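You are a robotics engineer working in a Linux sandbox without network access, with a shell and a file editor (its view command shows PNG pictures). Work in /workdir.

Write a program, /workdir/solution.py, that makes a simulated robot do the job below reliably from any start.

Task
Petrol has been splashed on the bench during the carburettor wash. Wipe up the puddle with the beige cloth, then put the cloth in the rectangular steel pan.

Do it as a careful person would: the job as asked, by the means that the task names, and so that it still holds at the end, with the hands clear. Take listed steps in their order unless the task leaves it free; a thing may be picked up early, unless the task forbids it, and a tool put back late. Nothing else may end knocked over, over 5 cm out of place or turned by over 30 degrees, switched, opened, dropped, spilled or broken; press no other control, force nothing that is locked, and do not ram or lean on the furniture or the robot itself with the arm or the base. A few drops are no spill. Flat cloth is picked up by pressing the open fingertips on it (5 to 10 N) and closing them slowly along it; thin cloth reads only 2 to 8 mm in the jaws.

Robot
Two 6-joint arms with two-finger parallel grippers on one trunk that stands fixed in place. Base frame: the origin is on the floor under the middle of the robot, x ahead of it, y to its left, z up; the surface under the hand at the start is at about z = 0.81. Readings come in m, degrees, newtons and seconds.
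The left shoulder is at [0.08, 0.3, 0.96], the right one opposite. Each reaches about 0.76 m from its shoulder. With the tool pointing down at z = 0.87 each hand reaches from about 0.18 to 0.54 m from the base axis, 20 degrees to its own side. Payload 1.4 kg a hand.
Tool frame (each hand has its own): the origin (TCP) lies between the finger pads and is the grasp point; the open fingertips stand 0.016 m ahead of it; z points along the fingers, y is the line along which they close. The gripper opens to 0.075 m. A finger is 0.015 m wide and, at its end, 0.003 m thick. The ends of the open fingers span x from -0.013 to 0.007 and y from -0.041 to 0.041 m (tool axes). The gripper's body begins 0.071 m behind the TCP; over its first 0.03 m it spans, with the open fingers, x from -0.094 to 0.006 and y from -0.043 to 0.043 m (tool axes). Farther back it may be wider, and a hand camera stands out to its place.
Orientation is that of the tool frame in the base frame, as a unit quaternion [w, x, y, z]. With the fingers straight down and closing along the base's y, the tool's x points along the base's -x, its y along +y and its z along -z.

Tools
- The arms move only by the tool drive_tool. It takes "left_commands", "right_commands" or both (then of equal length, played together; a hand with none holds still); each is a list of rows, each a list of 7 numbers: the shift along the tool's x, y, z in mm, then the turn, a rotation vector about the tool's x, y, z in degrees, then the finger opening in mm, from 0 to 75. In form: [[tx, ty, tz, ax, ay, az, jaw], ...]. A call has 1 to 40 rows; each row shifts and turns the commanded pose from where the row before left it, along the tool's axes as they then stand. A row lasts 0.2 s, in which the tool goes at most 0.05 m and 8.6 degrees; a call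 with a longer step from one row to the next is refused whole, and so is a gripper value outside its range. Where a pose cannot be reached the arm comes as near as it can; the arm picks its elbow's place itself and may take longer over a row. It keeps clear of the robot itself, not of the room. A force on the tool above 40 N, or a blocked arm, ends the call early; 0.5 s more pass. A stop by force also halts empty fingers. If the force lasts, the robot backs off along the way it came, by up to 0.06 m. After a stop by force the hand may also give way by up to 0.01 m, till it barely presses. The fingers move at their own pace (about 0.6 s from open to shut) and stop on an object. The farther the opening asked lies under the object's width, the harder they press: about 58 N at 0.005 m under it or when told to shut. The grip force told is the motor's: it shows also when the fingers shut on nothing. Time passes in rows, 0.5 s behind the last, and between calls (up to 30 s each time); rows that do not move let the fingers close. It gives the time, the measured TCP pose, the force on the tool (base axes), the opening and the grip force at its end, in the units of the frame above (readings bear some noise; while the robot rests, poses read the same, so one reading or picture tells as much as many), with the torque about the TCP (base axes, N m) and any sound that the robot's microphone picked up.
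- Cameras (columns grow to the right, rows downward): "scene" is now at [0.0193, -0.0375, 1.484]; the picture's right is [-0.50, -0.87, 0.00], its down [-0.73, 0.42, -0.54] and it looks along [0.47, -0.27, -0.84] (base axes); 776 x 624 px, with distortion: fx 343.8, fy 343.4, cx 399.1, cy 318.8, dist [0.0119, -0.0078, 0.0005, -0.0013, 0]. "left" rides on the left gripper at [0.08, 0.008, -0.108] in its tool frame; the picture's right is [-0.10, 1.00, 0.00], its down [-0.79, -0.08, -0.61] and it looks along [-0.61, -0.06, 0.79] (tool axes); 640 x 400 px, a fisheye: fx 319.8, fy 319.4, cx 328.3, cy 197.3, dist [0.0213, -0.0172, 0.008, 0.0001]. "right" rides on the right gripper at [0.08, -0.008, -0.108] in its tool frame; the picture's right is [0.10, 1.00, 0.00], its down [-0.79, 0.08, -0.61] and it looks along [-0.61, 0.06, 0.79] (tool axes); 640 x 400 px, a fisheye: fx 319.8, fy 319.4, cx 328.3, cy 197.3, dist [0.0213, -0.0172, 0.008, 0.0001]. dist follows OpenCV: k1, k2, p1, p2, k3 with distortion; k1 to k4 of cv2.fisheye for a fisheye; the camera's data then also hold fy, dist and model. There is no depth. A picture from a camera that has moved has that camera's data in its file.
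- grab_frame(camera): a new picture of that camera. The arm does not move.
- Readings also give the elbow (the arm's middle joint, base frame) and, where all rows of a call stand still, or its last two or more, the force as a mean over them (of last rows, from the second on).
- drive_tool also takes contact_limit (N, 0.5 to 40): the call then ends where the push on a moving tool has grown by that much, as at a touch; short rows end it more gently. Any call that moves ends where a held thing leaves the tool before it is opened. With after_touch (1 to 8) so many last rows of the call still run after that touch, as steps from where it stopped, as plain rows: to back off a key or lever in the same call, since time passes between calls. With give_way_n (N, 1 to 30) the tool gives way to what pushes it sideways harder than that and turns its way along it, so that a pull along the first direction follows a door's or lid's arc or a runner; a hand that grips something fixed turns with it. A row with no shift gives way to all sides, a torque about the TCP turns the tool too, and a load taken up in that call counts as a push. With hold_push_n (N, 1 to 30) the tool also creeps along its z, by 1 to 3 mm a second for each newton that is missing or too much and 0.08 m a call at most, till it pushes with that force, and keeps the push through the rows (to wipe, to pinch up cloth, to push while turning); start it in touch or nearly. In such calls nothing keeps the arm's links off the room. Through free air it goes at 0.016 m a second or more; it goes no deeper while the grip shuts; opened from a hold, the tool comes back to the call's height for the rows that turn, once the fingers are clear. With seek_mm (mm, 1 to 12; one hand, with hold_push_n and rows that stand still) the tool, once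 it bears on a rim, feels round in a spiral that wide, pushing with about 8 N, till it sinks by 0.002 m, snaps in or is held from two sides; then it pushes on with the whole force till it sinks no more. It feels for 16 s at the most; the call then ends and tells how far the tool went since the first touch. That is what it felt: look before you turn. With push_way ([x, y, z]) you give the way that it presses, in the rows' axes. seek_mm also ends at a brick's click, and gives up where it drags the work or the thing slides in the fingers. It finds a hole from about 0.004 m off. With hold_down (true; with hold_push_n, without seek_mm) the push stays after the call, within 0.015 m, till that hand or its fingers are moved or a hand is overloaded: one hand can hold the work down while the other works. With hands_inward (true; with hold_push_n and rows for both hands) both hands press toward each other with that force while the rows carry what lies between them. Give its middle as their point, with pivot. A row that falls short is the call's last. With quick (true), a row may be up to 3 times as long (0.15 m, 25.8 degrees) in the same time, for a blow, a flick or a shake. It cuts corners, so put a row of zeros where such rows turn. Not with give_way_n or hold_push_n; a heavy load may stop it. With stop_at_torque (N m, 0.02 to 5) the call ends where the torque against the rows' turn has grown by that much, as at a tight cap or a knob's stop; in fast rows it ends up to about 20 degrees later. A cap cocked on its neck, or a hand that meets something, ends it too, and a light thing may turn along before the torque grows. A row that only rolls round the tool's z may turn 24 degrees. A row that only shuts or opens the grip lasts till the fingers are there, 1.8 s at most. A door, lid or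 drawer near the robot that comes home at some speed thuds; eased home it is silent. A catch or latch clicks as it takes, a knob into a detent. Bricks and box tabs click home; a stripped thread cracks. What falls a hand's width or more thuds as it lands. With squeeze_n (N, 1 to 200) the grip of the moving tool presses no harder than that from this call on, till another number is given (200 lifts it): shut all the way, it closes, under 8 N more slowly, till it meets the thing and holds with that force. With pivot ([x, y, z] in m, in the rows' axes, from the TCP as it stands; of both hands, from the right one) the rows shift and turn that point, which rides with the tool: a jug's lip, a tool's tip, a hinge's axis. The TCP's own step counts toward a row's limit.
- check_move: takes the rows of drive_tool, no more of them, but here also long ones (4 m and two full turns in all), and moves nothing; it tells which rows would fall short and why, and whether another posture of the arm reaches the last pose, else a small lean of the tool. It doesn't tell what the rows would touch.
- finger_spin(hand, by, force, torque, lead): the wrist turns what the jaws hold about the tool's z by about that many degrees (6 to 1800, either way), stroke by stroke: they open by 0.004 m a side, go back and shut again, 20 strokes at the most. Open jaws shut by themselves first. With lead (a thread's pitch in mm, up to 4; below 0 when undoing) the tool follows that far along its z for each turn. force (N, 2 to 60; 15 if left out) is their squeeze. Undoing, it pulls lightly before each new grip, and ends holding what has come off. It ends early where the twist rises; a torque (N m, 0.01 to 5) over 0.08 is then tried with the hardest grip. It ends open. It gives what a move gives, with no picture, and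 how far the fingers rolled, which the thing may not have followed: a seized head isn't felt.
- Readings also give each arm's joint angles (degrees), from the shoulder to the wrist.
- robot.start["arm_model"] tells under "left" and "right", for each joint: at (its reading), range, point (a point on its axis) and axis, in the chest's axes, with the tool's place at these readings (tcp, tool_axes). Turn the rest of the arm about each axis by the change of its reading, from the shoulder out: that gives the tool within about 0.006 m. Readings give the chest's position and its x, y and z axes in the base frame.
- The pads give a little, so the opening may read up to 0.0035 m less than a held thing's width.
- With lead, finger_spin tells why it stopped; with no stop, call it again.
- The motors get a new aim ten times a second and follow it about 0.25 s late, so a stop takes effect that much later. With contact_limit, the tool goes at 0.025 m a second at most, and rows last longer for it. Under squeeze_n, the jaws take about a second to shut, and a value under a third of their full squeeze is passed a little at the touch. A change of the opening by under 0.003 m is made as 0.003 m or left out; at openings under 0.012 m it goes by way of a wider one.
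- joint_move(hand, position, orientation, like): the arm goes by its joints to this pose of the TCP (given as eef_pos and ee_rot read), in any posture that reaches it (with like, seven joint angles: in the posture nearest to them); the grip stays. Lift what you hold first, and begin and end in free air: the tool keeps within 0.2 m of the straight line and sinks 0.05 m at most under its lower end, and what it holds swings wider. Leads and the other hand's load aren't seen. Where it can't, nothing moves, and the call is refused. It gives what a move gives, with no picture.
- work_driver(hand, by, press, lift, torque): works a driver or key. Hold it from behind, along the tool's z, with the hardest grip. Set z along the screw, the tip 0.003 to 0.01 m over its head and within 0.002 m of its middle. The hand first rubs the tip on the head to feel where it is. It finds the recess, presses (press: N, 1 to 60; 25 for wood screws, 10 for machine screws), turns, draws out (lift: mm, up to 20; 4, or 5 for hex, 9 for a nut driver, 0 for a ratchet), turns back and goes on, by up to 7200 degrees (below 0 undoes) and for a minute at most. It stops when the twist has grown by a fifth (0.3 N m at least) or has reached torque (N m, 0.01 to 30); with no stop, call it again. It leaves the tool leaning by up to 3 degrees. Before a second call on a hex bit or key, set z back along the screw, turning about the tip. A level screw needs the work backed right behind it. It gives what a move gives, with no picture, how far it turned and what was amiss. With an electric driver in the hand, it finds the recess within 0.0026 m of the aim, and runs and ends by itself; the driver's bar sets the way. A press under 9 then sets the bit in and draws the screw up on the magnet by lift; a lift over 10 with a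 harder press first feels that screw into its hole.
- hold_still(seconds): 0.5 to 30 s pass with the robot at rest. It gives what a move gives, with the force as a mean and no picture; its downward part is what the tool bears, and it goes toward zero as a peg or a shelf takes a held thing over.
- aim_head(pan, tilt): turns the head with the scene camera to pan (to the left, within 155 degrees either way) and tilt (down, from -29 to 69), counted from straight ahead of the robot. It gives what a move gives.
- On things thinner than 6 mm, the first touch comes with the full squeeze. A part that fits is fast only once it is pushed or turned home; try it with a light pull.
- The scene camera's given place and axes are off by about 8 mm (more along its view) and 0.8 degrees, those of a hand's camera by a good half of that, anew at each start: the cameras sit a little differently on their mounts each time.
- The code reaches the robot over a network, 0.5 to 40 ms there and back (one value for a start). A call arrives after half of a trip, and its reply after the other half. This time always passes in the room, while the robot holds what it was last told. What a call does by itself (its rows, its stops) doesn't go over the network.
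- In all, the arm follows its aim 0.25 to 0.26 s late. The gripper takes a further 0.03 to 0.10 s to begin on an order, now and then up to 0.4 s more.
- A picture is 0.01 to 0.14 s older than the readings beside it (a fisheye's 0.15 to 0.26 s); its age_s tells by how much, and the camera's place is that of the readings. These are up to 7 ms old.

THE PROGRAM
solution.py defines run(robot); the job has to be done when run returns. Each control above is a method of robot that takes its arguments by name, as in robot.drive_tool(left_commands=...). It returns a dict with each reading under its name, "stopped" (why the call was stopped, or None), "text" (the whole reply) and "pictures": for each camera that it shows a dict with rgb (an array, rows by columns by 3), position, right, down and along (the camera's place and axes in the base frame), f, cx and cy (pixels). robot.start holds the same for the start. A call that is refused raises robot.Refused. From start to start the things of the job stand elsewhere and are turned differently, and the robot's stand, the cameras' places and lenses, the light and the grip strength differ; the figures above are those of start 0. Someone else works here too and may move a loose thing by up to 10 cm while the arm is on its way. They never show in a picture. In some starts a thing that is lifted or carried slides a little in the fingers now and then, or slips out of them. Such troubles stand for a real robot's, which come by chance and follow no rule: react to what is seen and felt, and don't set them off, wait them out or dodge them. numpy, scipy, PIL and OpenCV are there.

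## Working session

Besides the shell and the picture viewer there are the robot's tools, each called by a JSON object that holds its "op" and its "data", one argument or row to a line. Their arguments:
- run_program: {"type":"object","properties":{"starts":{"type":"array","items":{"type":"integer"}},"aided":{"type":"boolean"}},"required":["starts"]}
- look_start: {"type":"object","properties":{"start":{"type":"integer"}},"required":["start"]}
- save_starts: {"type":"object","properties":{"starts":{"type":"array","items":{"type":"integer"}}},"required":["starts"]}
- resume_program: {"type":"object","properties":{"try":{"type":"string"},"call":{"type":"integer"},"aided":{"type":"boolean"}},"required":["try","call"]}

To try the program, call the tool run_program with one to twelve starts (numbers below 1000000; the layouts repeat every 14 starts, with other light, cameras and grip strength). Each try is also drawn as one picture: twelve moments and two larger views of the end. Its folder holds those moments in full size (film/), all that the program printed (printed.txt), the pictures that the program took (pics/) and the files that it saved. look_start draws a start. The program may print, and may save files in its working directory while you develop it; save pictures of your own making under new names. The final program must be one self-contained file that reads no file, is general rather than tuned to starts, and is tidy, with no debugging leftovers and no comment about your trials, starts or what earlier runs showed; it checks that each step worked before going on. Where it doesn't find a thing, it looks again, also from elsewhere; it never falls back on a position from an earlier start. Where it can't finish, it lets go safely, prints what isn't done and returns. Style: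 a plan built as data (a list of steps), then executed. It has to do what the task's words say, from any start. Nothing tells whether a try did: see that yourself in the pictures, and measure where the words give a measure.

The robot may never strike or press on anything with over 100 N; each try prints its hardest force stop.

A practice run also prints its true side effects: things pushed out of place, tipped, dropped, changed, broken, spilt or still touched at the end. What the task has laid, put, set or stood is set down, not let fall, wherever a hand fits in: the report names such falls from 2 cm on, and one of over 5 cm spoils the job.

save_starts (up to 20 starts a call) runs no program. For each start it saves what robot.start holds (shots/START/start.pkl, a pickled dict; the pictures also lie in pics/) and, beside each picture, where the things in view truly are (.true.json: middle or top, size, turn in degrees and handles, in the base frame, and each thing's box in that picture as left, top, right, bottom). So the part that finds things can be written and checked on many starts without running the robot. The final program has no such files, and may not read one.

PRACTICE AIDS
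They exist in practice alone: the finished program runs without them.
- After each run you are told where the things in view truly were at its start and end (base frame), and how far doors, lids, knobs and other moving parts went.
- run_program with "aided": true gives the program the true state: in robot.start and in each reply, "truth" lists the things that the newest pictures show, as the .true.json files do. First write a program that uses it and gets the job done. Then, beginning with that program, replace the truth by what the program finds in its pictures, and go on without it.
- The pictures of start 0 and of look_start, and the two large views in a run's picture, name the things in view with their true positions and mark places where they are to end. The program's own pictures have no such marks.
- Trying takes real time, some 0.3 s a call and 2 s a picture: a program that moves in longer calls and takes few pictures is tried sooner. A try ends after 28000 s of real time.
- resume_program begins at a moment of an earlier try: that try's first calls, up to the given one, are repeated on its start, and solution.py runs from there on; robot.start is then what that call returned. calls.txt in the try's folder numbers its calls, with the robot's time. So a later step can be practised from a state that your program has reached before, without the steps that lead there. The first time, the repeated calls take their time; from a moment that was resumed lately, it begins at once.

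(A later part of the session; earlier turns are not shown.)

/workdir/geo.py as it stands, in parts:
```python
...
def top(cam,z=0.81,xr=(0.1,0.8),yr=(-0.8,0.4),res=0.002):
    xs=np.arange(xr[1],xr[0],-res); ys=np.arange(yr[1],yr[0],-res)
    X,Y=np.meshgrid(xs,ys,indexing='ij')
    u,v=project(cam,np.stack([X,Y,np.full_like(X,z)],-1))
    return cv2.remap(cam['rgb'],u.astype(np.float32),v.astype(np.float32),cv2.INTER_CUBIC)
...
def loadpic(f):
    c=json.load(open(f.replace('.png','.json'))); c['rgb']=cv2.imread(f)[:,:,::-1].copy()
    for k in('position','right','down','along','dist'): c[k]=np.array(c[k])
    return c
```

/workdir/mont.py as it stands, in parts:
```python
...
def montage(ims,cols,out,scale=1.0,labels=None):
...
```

{"op": "run_program", "data": {
  "starts": [0,1,2,3,4,5,6,7,8,10,11,12],
  "aided": true
}}

```text
start 0: the program ran to its end; ended at 19 s after 12 calls; force stops 0; side effects: none; picture: runs/006_start0/film.png
truly, at the start (base frame, m): microfibre cloth middle [0.441, -0.171, 0.813], its own corners [[0.254, -0.026, 0.816], [0.296, -0.347, 0.813], [0.617, -0.31, 0.817], [0.575, 0.01, 0.813]], 100% lying open; steel drain pan middle [0.379, -0.521, 0.84], turned -61.0 degrees; vice screw bar middle [0.367, 0.385, 0.856], turned to 0.0 degrees (shut 0.0, open 200.0); vice jaw middle [0.442, 0.385, 0.88], slid to 0.0 (shut 0.0, open 0.08); water jug middle [0.699, -0.52, 0.915], turned 110.0 degrees
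truly, at the end (base frame, m): microfibre cloth middle [0.441, -0.171, 0.813], its own corners [[0.254, -0.026, 0.816], [0.296, -0.347, 0.813], [0.617, -0.31, 0.817], [0.575, 0.01, 0.813]], 100% lying open; steel drain pan middle [0.379, -0.521, 0.84], turned -61.0 degrees; vice screw bar middle [0.367, 0.385, 0.856], turned to 0.0 degrees (shut 0.0, open 200.0); vice jaw middle [0.442, 0.385, 0.88], slid to 0.0 (shut 0.0, open 0.08); water jug middle [0.699, -0.52, 0.915], turned 110.0 degrees
truly, parts that move: vice screw bar turns from 0 (shut) to 200 (open) degrees: 0 at the start, 0 to 0 on the way, 0 at the end; vice jaw slides from 0 (shut) to 80 (open) mm: 0 at the start, 0 to 0 on the way, 0 at the end
['stopped', 'text', 'taken', 'truth', 'pictures']

start 1: the program ran to its end; ended at 20 s after 12 calls; force stops 0; side effects: none; picture: runs/006_start1/film.png
truly, at the start (base frame, m): microfibre cloth middle [0.441, -0.171, 0.813], its own corners [[0.254, -0.026, 0.816], [0.296, -0.347, 0.813], [0.617, -0.31, 0.817], [0.575, 0.01, 0.813]], 100% lying open; steel drain pan middle [0.368, -0.529, 0.84], turned 127.0 degrees; vice screw bar middle [0.367, 0.385, 0.856], turned to 0.0 degrees (shut 0.0, open 200.0); vice jaw middle [0.442, 0.385, 0.88], slid to 0.0 (shut 0.0, open 0.08); water jug middle [0.685, -0.52, 0.915], turned 110.0 degrees
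truly, at the end (base frame, m): microfibre cloth middle [0.441, -0.171, 0.813], its own corners [[0.254, -0.026, 0.816], [0.296, -0.347, 0.813], [0.617, -0.31, 0.817], [0.575, 0.01, 0.813]], 100% lying open; steel drain pan middle [0.368, -0.529, 0.84], turned 127.0 degrees; vice screw bar middle [0.367, 0.385, 0.856], turned to 0.0 degrees (shut 0.0, open 200.0); vice jaw middle [0.442, 0.385, 0.88], slid to 0.0 (shut 0.0, open 0.08); water jug middle [0.685, -0.52, 0.915], turned 110.0 degrees
truly, parts that move: vice screw bar turns from 0 (shut) to 200 (open) degrees: 0 at the start, 0 to 0 on the way, 0 at the end; vice jaw slides from 0 (shut) to 80 (open) mm: 0 at the start, 0 to 0 on the way, 0 at the end
['stopped', 'text', 'taken', 'truth', 'pictures']

start 2: the program ran to its end; ended at 20 s after 12 calls; force stops 0; side effects: none; picture: runs/006_start2/film.png
truly, at the start (base frame, m): microfibre cloth middle [0.441, -0.121, 0.813], its own corners [[0.254, 0.024, 0.816], [0.296, -0.297, 0.813], [0.617, -0.26, 0.817], [0.575, 0.06, 0.813]], 100% lying open; steel drain pan middle [0.383, -0.46, 0.84], turned 145.0 degrees; vice screw bar middle [0.367, 0.435, 0.856], turned to 0.0 degrees (shut 0.0, open 200.0); vice jaw middle [0.442, 0.435, 0.88], slid to 0.0 (shut 0.0, open 0.08); water jug middle [0.758, -0.47, 0.915], turned 110.0 degrees
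truly, at the end (base frame, m): microfibre cloth middle [0.441, -0.121, 0.813], its own corners [[0.254, 0.024, 0.816], [0.296, -0.297, 0.813], [0.617, -0.26, 0.817], [0.575, 0.06, 0.813]], 100% lying open; steel drain pan middle [0.383, -0.46, 0.84], turned 145.0 degrees; vice screw bar middle [0.367, 0.435, 0.856], turned to 0.0 degrees (shut 0.0, open 200.0); vice jaw middle [0.442, 0.435, 0.88], slid to 0.0 (shut 0.0, open 0.08)
truly, parts that move: vice screw bar turns from 0 (shut) to 200 (open) degrees: 0 at the start, 0 to 0 on the way, 0 at the end; vice jaw slides from 0 (shut) to 80 (open) mm: 0 at the start, 0 to 0 on the way, 0 at the end
['stopped', 'text', 'taken', 'truth', 'pictures']

start 3: the program ran to its end; ended at 20 s after 12 calls; force stops 0; side effects: none; picture: runs/006_start3/film.png
truly, at the start (base frame, m): microfibre cloth middle [0.441, -0.171, 0.813], its own corners [[0.254, -0.026, 0.816], [0.296, -0.347, 0.813], [0.617, -0.31, 0.817], [0.575, 0.01, 0.813]], 100% lying open; steel drain pan middle [0.382, -0.535, 0.84], turned 178.0 degrees; vice screw bar middle [0.367, 0.385, 0.856], turned to 0.0 degrees (shut 0.0, open 200.0); vice jaw middle [0.442, 0.385, 0.88], slid to 0.0 (shut 0.0, open 0.08); water jug middle [0.744, -0.52, 0.915], turned 110.0 degrees
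truly, at the end (base frame, m): microfibre cloth middle [0.441, -0.171, 0.813], its own corners [[0.254, -0.026, 0.816], [0.296, -0.347, 0.813], [0.617, -0.31, 0.817], [0.575, 0.01, 0.813]], 100% lying open; steel drain pan middle [0.382, -0.535, 0.84], turned 178.0 degrees; vice screw bar middle [0.367, 0.385, 0.856], turned to 0.0 degrees (shut 0.0, open 200.0); vice jaw middle [0.442, 0.385, 0.88], slid to 0.0 (shut 0.0, open 0.08); water jug middle [0.744, -0.52, 0.915], turned 110.0 degrees
truly, parts that move: vice screw bar turns from 0 (shut) to 200 (open) degrees: 0 at the start, 0 to 0 on the way, 0 at the end; vice jaw slides from 0 (shut) to 80 (open) mm: 0 at the start, 0 to 0 on the way, 0 at the end
['stopped', 'text', 'taken', 'truth', 'pictures']

start 4: the program ran to its end; ended at 19 s after 12 calls; force stops 0; side effects: none; picture: runs/006_start4/film.png
truly, at the start (base frame, m): microfibre cloth middle [0.441, -0.171, 0.813], its own corners [[0.254, -0.026, 0.816], [0.296, -0.347, 0.813], [0.617, -0.31, 0.817], [0.575, 0.01, 0.813]], 100% lying open; steel drain pan middle [0.293, -0.527, 0.84], turned 80.0 degrees; vice screw bar middle [0.367, 0.385, 0.856], turned to 0.0 degrees (shut 0.0, open 200.0); vice jaw middle [0.442, 0.385, 0.88], slid to 0.0 (shut 0.0, open 0.08); water jug middle [0.545, -0.52, 0.915], turned 110.0 degrees; yellow fuse tub middle [0.714, -0.3, 0.835], turned -90.0 degrees
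truly, at the end (base frame, m): microfibre cloth middle [0.441, -0.171, 0.813], its own corners [[0.254, -0.026, 0.816], [0.296, -0.347, 0.813], [0.617, -0.31, 0.817], [0.575, 0.01, 0.813]], 100% lying open; steel drain pan middle [0.293, -0.527, 0.84], turned 80.0 degrees; vice screw bar middle [0.367, 0.385, 0.856], turned to 0.0 degrees (shut 0.0, open 200.0); vice jaw middle [0.442, 0.385, 0.88], slid to 0.0 (shut 0.0, open 0.08); water jug middle [0.545, -0.52, 0.915], turned 110.0 degrees
truly, parts that move: vice screw bar turns from 0 (shut) to 200 (open) degrees: 0 at the start, 0 to 0 on the way, 0 at the end; vice jaw slides from 0 (shut) to 80 (open) mm: 0 at the start, 0 to 0 on the way, 0 at the end
['stopped', 'text', 'taken', 'truth', 'pictures']

start 5: the program ran to its end; ended at 19 s after 12 calls; force stops 0; side effects: none; picture: runs/006_start5/film.png
truly, at the start (base frame, m): microfibre cloth middle [0.441, -0.171, 0.813], its own corners [[0.254, -0.026, 0.816], [0.296, -0.347, 0.813], [0.617, -0.31, 0.817], [0.575, 0.01, 0.813]], 100% lying open; steel drain pan middle [0.313, -0.48, 0.84], turned 0.0 degrees; vice screw bar middle [0.367, 0.385, 0.856], turned to 0.0 degrees (shut 0.0, open 200.0); vice jaw middle [0.442, 0.385, 0.88], slid to 0.0 (shut 0.0, open 0.08); water jug middle [0.553, -0.52, 0.915], turned 110.0 degrees; yellow fuse tub middle [0.723, -0.3, 0.835], turned -90.0 degrees
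truly, at the end (base frame, m): microfibre cloth middle [0.441, -0.171, 0.813], its own corners [[0.254, -0.026, 0.816], [0.296, -0.347, 0.813], [0.617, -0.31, 0.817], [0.575, 0.01, 0.813]], 100% lying open; steel drain pan middle [0.313, -0.48, 0.84], turned 0.0 degrees; vice screw bar middle [0.367, 0.385, 0.856], turned to 0.0 degrees (shut 0.0, open 200.0); vice jaw middle [0.442, 0.385, 0.88], slid to 0.0 (shut 0.0, open 0.08); water jug middle [0.553, -0.52, 0.915], turned 110.0 degrees
truly, parts that move: vice screw bar turns from 0 (shut) to 200 (open) degrees: 0 at the start, 0 to 0 on the way, 0 at the end; vice jaw slides from 0 (shut) to 80 (open) mm: 0 at the start, 0 to 0 on the way, 0 at the end
['stopped', 'text', 'taken', 'truth', 'pictures']

start 6: the program ran to its end; ended at 20 s after 12 calls; force stops 0; side effects: none; picture: runs/006_start6/film.png
truly, at the start (base frame, m): microfibre cloth middle [0.441, -0.171, 0.813], its own corners [[0.254, -0.026, 0.816], [0.296, -0.347, 0.813], [0.617, -0.31, 0.817], [0.575, 0.01, 0.813]], 100% lying open; steel drain pan middle [0.327, -0.532, 0.84], turned 144.0 degrees; vice screw bar middle [0.367, 0.385, 0.856], turned to 0.0 degrees (shut 0.0, open 200.0); vice jaw middle [0.442, 0.385, 0.88], slid to 0.0 (shut 0.0, open 0.08); water jug middle [0.6, -0.567, 0.915], turned 110.0 degrees; yellow fuse tub middle [0.77, -0.347, 0.835], turned -90.0 degrees
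truly, at the end (base frame, m): microfibre cloth middle [0.441, -0.171, 0.813], its own corners [[0.254, -0.026, 0.816], [0.296, -0.347, 0.813], [0.617, -0.31, 0.817], [0.575, 0.01, 0.813]], 100% lying open; steel drain pan middle [0.327, -0.532, 0.84], turned 144.0 degrees; vice screw bar middle [0.367, 0.385, 0.856], turned to 0.0 degrees (shut 0.0, open 200.0); vice jaw middle [0.442, 0.385, 0.88], slid to 0.0 (shut 0.0, open 0.08); water jug middle [0.6, -0.567, 0.915], turned 110.0 degrees
truly, parts that move: vice screw bar turns from 0 (shut) to 200 (open) degrees: 0 at the start, 0 to 0 on the way, 0 at the end; vice jaw slides from 0 (shut) to 80 (open) mm: 0 at the start, 0 to 0 on the way, 0 at the end
['stopped', 'text', 'taken', 'truth', 'pictures']

start 7: the program ran to its end; ended at 19 s after 12 calls; force stops 0; side effects: none; picture: runs/006_start7/film.png
truly, at the start (base frame, m): microfibre cloth middle [0.441, -0.171, 0.813], its own corners [[0.254, -0.026, 0.816], [0.296, -0.347, 0.813], [0.617, -0.31, 0.817], [0.575, 0.01, 0.813]], 100% lying open; steel drain pan middle [0.353, -0.5, 0.84], turned 9.0 degrees; vice screw bar middle [0.367, 0.385, 0.856], turned to 0.0 degrees (shut 0.0, open 200.0); vice jaw middle [0.442, 0.385, 0.88], slid to 0.0 (shut 0.0, open 0.08); water jug middle [0.6, -0.568, 0.915], turned 110.0 degrees; yellow fuse tub middle [0.77, -0.349, 0.835], turned -90.0 degrees
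truly, at the end (base frame, m): microfibre cloth middle [0.441, -0.171, 0.813], its own corners [[0.254, -0.026, 0.816], [0.296, -0.347, 0.813], [0.617, -0.31, 0.817], [0.575, 0.01, 0.813]], 100% lying open; steel drain pan middle [0.353, -0.5, 0.84], turned 9.0 degrees; vice screw bar middle [0.367, 0.385, 0.856], turned to 0.0 degrees (shut 0.0, open 200.0); vice jaw middle [0.442, 0.385, 0.88], slid to 0.0 (shut 0.0, open 0.08); water jug middle [0.6, -0.568, 0.915], turned 110.0 degrees
truly, parts that move: vice screw bar turns from 0 (shut) to 200 (open) degrees: 0 at the start, 0 to 0 on the way, 0 at the end; vice jaw slides from 0 (shut) to 80 (open) mm: 0 at the start, 0 to 0 on the way, 0 at the end
['stopped', 'text', 'taken', 'truth', 'pictures']

start 8: the program ran to its end; ended at 21 s after 12 calls; force stops 0; side effects: none; picture: runs/006_start8/film.png
truly, at the start (base frame, m): microfibre cloth middle [0.441, -0.121, 0.813], its own corners [[0.254, 0.024, 0.816], [0.296, -0.297, 0.813], [0.617, -0.26, 0.817], [0.575, 0.06, 0.813]], 100% lying open; steel drain pan middle [0.344, -0.482, 0.84], turned 84.0 degrees; vice screw bar middle [0.367, 0.435, 0.856], turned to 0.0 degrees (shut 0.0, open 200.0); vice jaw middle [0.442, 0.435, 0.88], slid to 0.0 (shut 0.0, open 0.08); water jug middle [0.551, -0.47, 0.915], turned 110.0 degrees; yellow fuse tub middle [0.721, -0.25, 0.835], turned -90.0 degrees
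truly, at the end (base frame, m): microfibre cloth middle [0.441, -0.121, 0.813], its own corners [[0.254, 0.024, 0.816], [0.296, -0.297, 0.813], [0.617, -0.26, 0.817], [0.575, 0.06, 0.813]], 100% lying open; steel drain pan middle [0.344, -0.482, 0.84], turned 84.0 degrees; vice screw bar middle [0.367, 0.435, 0.856], turned to 0.0 degrees (shut 0.0, open 200.0); vice jaw middle [0.442, 0.435, 0.88], slid to 0.0 (shut 0.0, open 0.08); water jug middle [0.551, -0.47, 0.915], turned 110.0 degrees
truly, parts that move: vice screw bar turns from 0 (shut) to 200 (open) degrees: 0 at the start, 0 to 0 on the way, 0 at the end; vice jaw slides from 0 (shut) to 80 (open) mm: 0 at the start, 0 to 0 on the way, 0 at the end
['stopped', 'text', 'taken', 'truth', 'pictures']

start 10: the program ran to its end; ended at 19 s after 12 calls; force stops 0; side effects: none; picture: runs/006_start10/film.png
truly, at the start (base frame, m): microfibre cloth middle [0.441, -0.171, 0.813], its own corners [[0.254, -0.026, 0.816], [0.296, -0.347, 0.813], [0.617, -0.31, 0.817], [0.575, 0.01, 0.813]], 100% lying open; steel drain pan middle [0.32, -0.489, 0.84], turned 95.0 degrees; vice screw bar middle [0.367, 0.385, 0.856], turned to 0.0 degrees (shut 0.0, open 200.0); vice jaw middle [0.442, 0.385, 0.88], slid to 0.0 (shut 0.0, open 0.08); water jug middle [0.541, -0.52, 0.915], turned 110.0 degrees; yellow fuse tub middle [0.711, -0.3, 0.835], turned -90.0 degrees
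truly, at the end (base frame, m): microfibre cloth middle [0.441, -0.171, 0.813], its own corners [[0.254, -0.026, 0.816], [0.296, -0.347, 0.813], [0.617, -0.31, 0.817], [0.575, 0.01, 0.813]], 100% lying open; steel drain pan middle [0.32, -0.489, 0.84], turned 95.0 degrees; vice screw bar middle [0.367, 0.385, 0.856], turned to 0.0 degrees (shut 0.0, open 200.0); vice jaw middle [0.442, 0.385, 0.88], slid to 0.0 (shut 0.0, open 0.08); water jug middle [0.541, -0.52, 0.915], turned 110.0 degrees
truly, parts that move: vice screw bar turns from 0 (shut) to 200 (open) degrees: 0 at the start, 0 to 0 on the way, 0 at the end; vice jaw slides from 0 (shut) to 80 (open) mm: 0 at the start, 0 to 0 on the way, 0 at the end
['stopped', 'text', 'taken', 'truth', 'pictures']

start 11: the program ran to its end; ended at 19 s after 12 calls; force stops 0; side effects: none; picture: runs/006_start11/film.png
truly, at the start (base frame, m): microfibre cloth middle [0.441, -0.171, 0.813], its own corners [[0.254, -0.026, 0.816], [0.296, -0.347, 0.813], [0.617, -0.31, 0.817], [0.575, 0.01, 0.813]], 100% lying open; steel drain pan middle [0.371, -0.503, 0.84], turned 16.0 degrees; vice screw bar middle [0.367, 0.385, 0.856], turned to 0.0 degrees (shut 0.0, open 200.0); vice jaw middle [0.442, 0.385, 0.88], slid to 0.0 (shut 0.0, open 0.08); water jug middle [0.649, -0.52, 0.915], turned 110.0 degrees; yellow fuse tub middle [0.819, -0.3, 0.835], turned -90.0 degrees
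truly, at the end (base frame, m): microfibre cloth middle [0.441, -0.171, 0.813], its own corners [[0.254, -0.026, 0.816], [0.296, -0.347, 0.813], [0.617, -0.31, 0.817], [0.575, 0.01, 0.813]], 100% lying open; steel drain pan middle [0.371, -0.503, 0.84], turned 16.0 degrees; vice screw bar middle [0.367, 0.385, 0.856], turned to 0.0 degrees (shut 0.0, open 200.0); vice jaw middle [0.442, 0.385, 0.88], slid to 0.0 (shut 0.0, open 0.08); water jug middle [0.649, -0.52, 0.915], turned 110.0 degrees
truly, parts that move: vice screw bar turns from 0 (shut) to 200 (open) degrees: 0 at the start, 0 to 0 on the way, 0 at the end; vice jaw slides from 0 (shut) to 80 (open) mm: 0 at the start, 0 to 0 on the way, 0 at the end
['stopped', 'text', 'taken', 'truth', 'pictures']

start 12: the program ran to its end; ended at 19 s after 12 calls; force stops 0; side effects: none; picture: runs/006_start12/film.png
truly, at the start (base frame, m): microfibre cloth middle [0.441, -0.171, 0.813], its own corners [[0.254, -0.026, 0.816], [0.296, -0.347, 0.813], [0.617, -0.31, 0.817], [0.575, 0.01, 0.813]], 100% lying open; steel drain pan middle [0.381, -0.532, 0.84], turned 2.0 degrees; vice screw bar middle [0.367, 0.385, 0.856], turned to 0.0 degrees (shut 0.0, open 200.0); vice jaw middle [0.442, 0.385, 0.88], slid to 0.0 (shut 0.0, open 0.08); water jug middle [0.751, -0.52, 0.915], turned 110.0 degrees
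truly, at the end (base frame, m): microfibre cloth middle [0.441, -0.171, 0.813], its own corners [[0.254, -0.026, 0.816], [0.296, -0.347, 0.813], [0.617, -0.31, 0.817], [0.575, 0.01, 0.813]], 100% lying open; steel drain pan middle [0.381, -0.532, 0.84], turned 2.0 degrees; vice screw bar middle [0.367, 0.385, 0.856], turned to 0.0 degrees (shut 0.0, open 200.0); vice jaw middle [0.442, 0.385, 0.88], slid to 0.0 (shut 0.0, open 0.08); water jug middle [0.751, -0.52, 0.915], turned 110.0 degrees
truly, parts that move: vice screw bar turns from 0 (shut) to 200 (open) degrees: 0 at the start, 0 to 0 on the way, 0 at the end; vice jaw slides from 0 (shut) to 80 (open) mm: 0 at the start, 0 to 0 on the way, 0 at the end
['stopped', 'text', 'taken', 'truth', 'pictures']
```

```bash
cd /workdir; ls runs/006_start0; python3 -c "
from geo import *; from mont import montage
import glob
ims=[];L=[0,1,2,3,4,5,6,7,8,10,11,12]
for key in ['look','pan']:
  ims=[]
  for s in L:
    D=pickle.load(open(glob.glob(f'runs/006_start{s}/**/data.pkl',recursive=True)[0],'rb'))
    c=D[key]['pictures']['scene'];k=dict(xr=(0.1,0.6),yr=(-0.78,-0.25),res=0.0014)
    ims.append(np.clip(top(c,z=0.87,**k)*1.8,0,255).astype(np.uint8)[:,:,::-1].copy())
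  montage(ims,4,f'viz/{key}.png',1,L)
"
```

```text
calls.txt
data.pkl
film
film.png
pics
printed.txt
solution.py
```

View /workdir/viz/look.png

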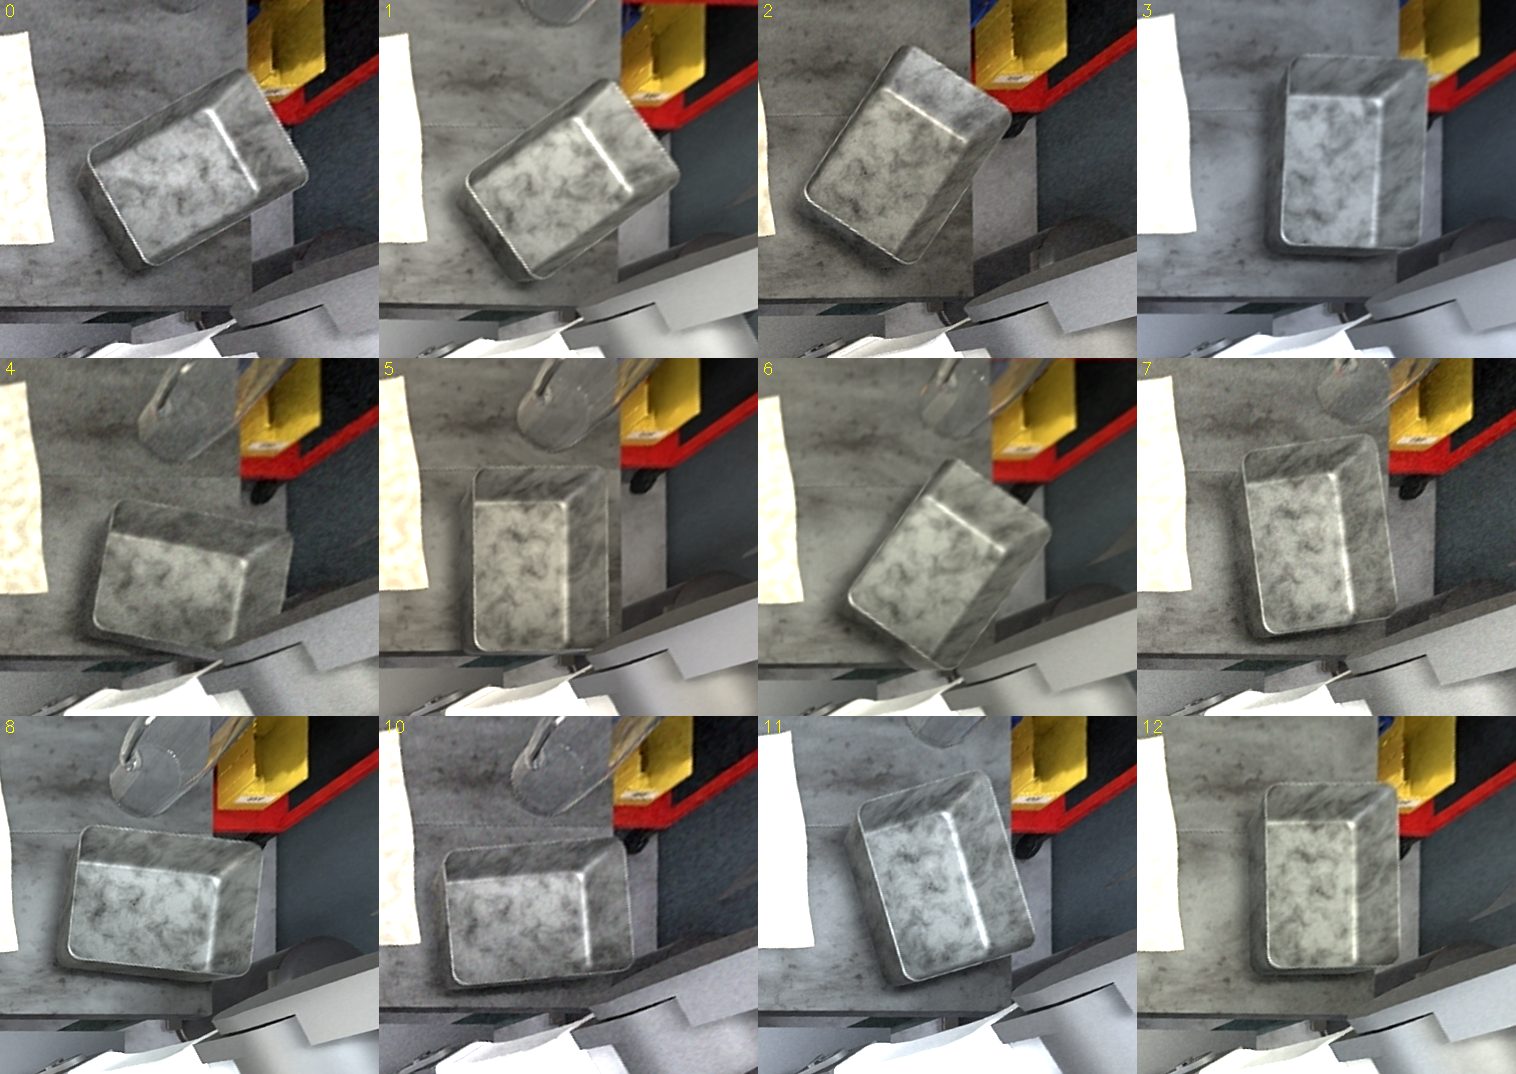

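View /workdir/viz/pan.png

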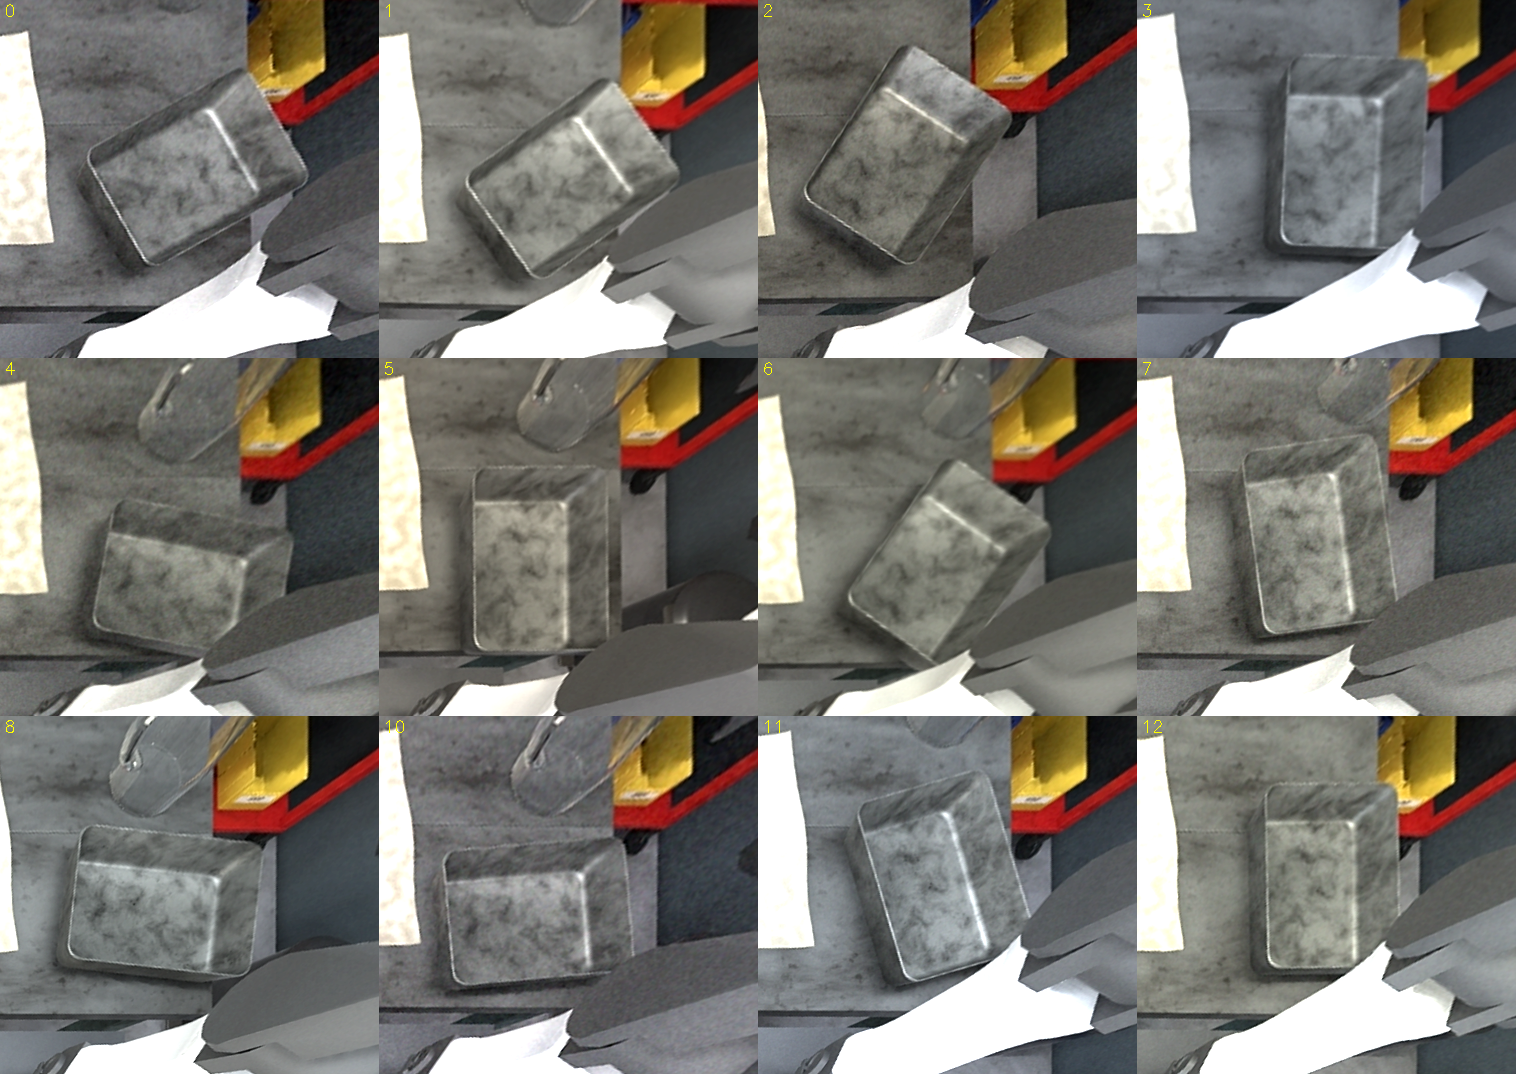

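```bash
cd /workdir; cat > feat.py <<'E'
from geo import *; from mont import montage
import glob
def D(s,r='006'): return pickle.load(open(f'runs/{r}_start{s}/data.pkl','rb'))
cams=[D(s)['look']['pictures']['scene'] for s in [0,3,6,7]]+[D(2)['cloth']['pictures']['scene'],loadpic('runs/005_start0/pics/054_scene.png'),loadpic('runs/005_start0/pics/041_scene.png')]
ims=[]
for c in cams:
    k=dict(xr=(0.15,0.85),yr=(-0.75,0.4),res=0.003)
    t=cv2.GaussianBlur(top(c,**k).astype(np.float32),(0,0),1.2)+4
    L=np.log(t.mean(2)); Y=np.log((t[...,0]+t[...,1])/2/t[...,2]); G=np.log(t[...,0]/t[...,1])
    sl=(slice(50,200),slice(50,330))
    L-=np.median(L[sl]);Y-=np.median(Y[sl]);G-=np.median(G[sl])
    ims+= [np.clip(t*1.5,0,255).astype(np.uint8)[:,:,::-1].copy()]+[cv2.applyColorMap(np.clip(128+v*g,0,255).astype(np.uint8),cv2.COLORMAP_JET) for v,g in((L,110),(Y,500),(G,500))]
montage(ims,4,'viz/a.png',1)
E
python3 feat.py
```

```text
(no output)
```

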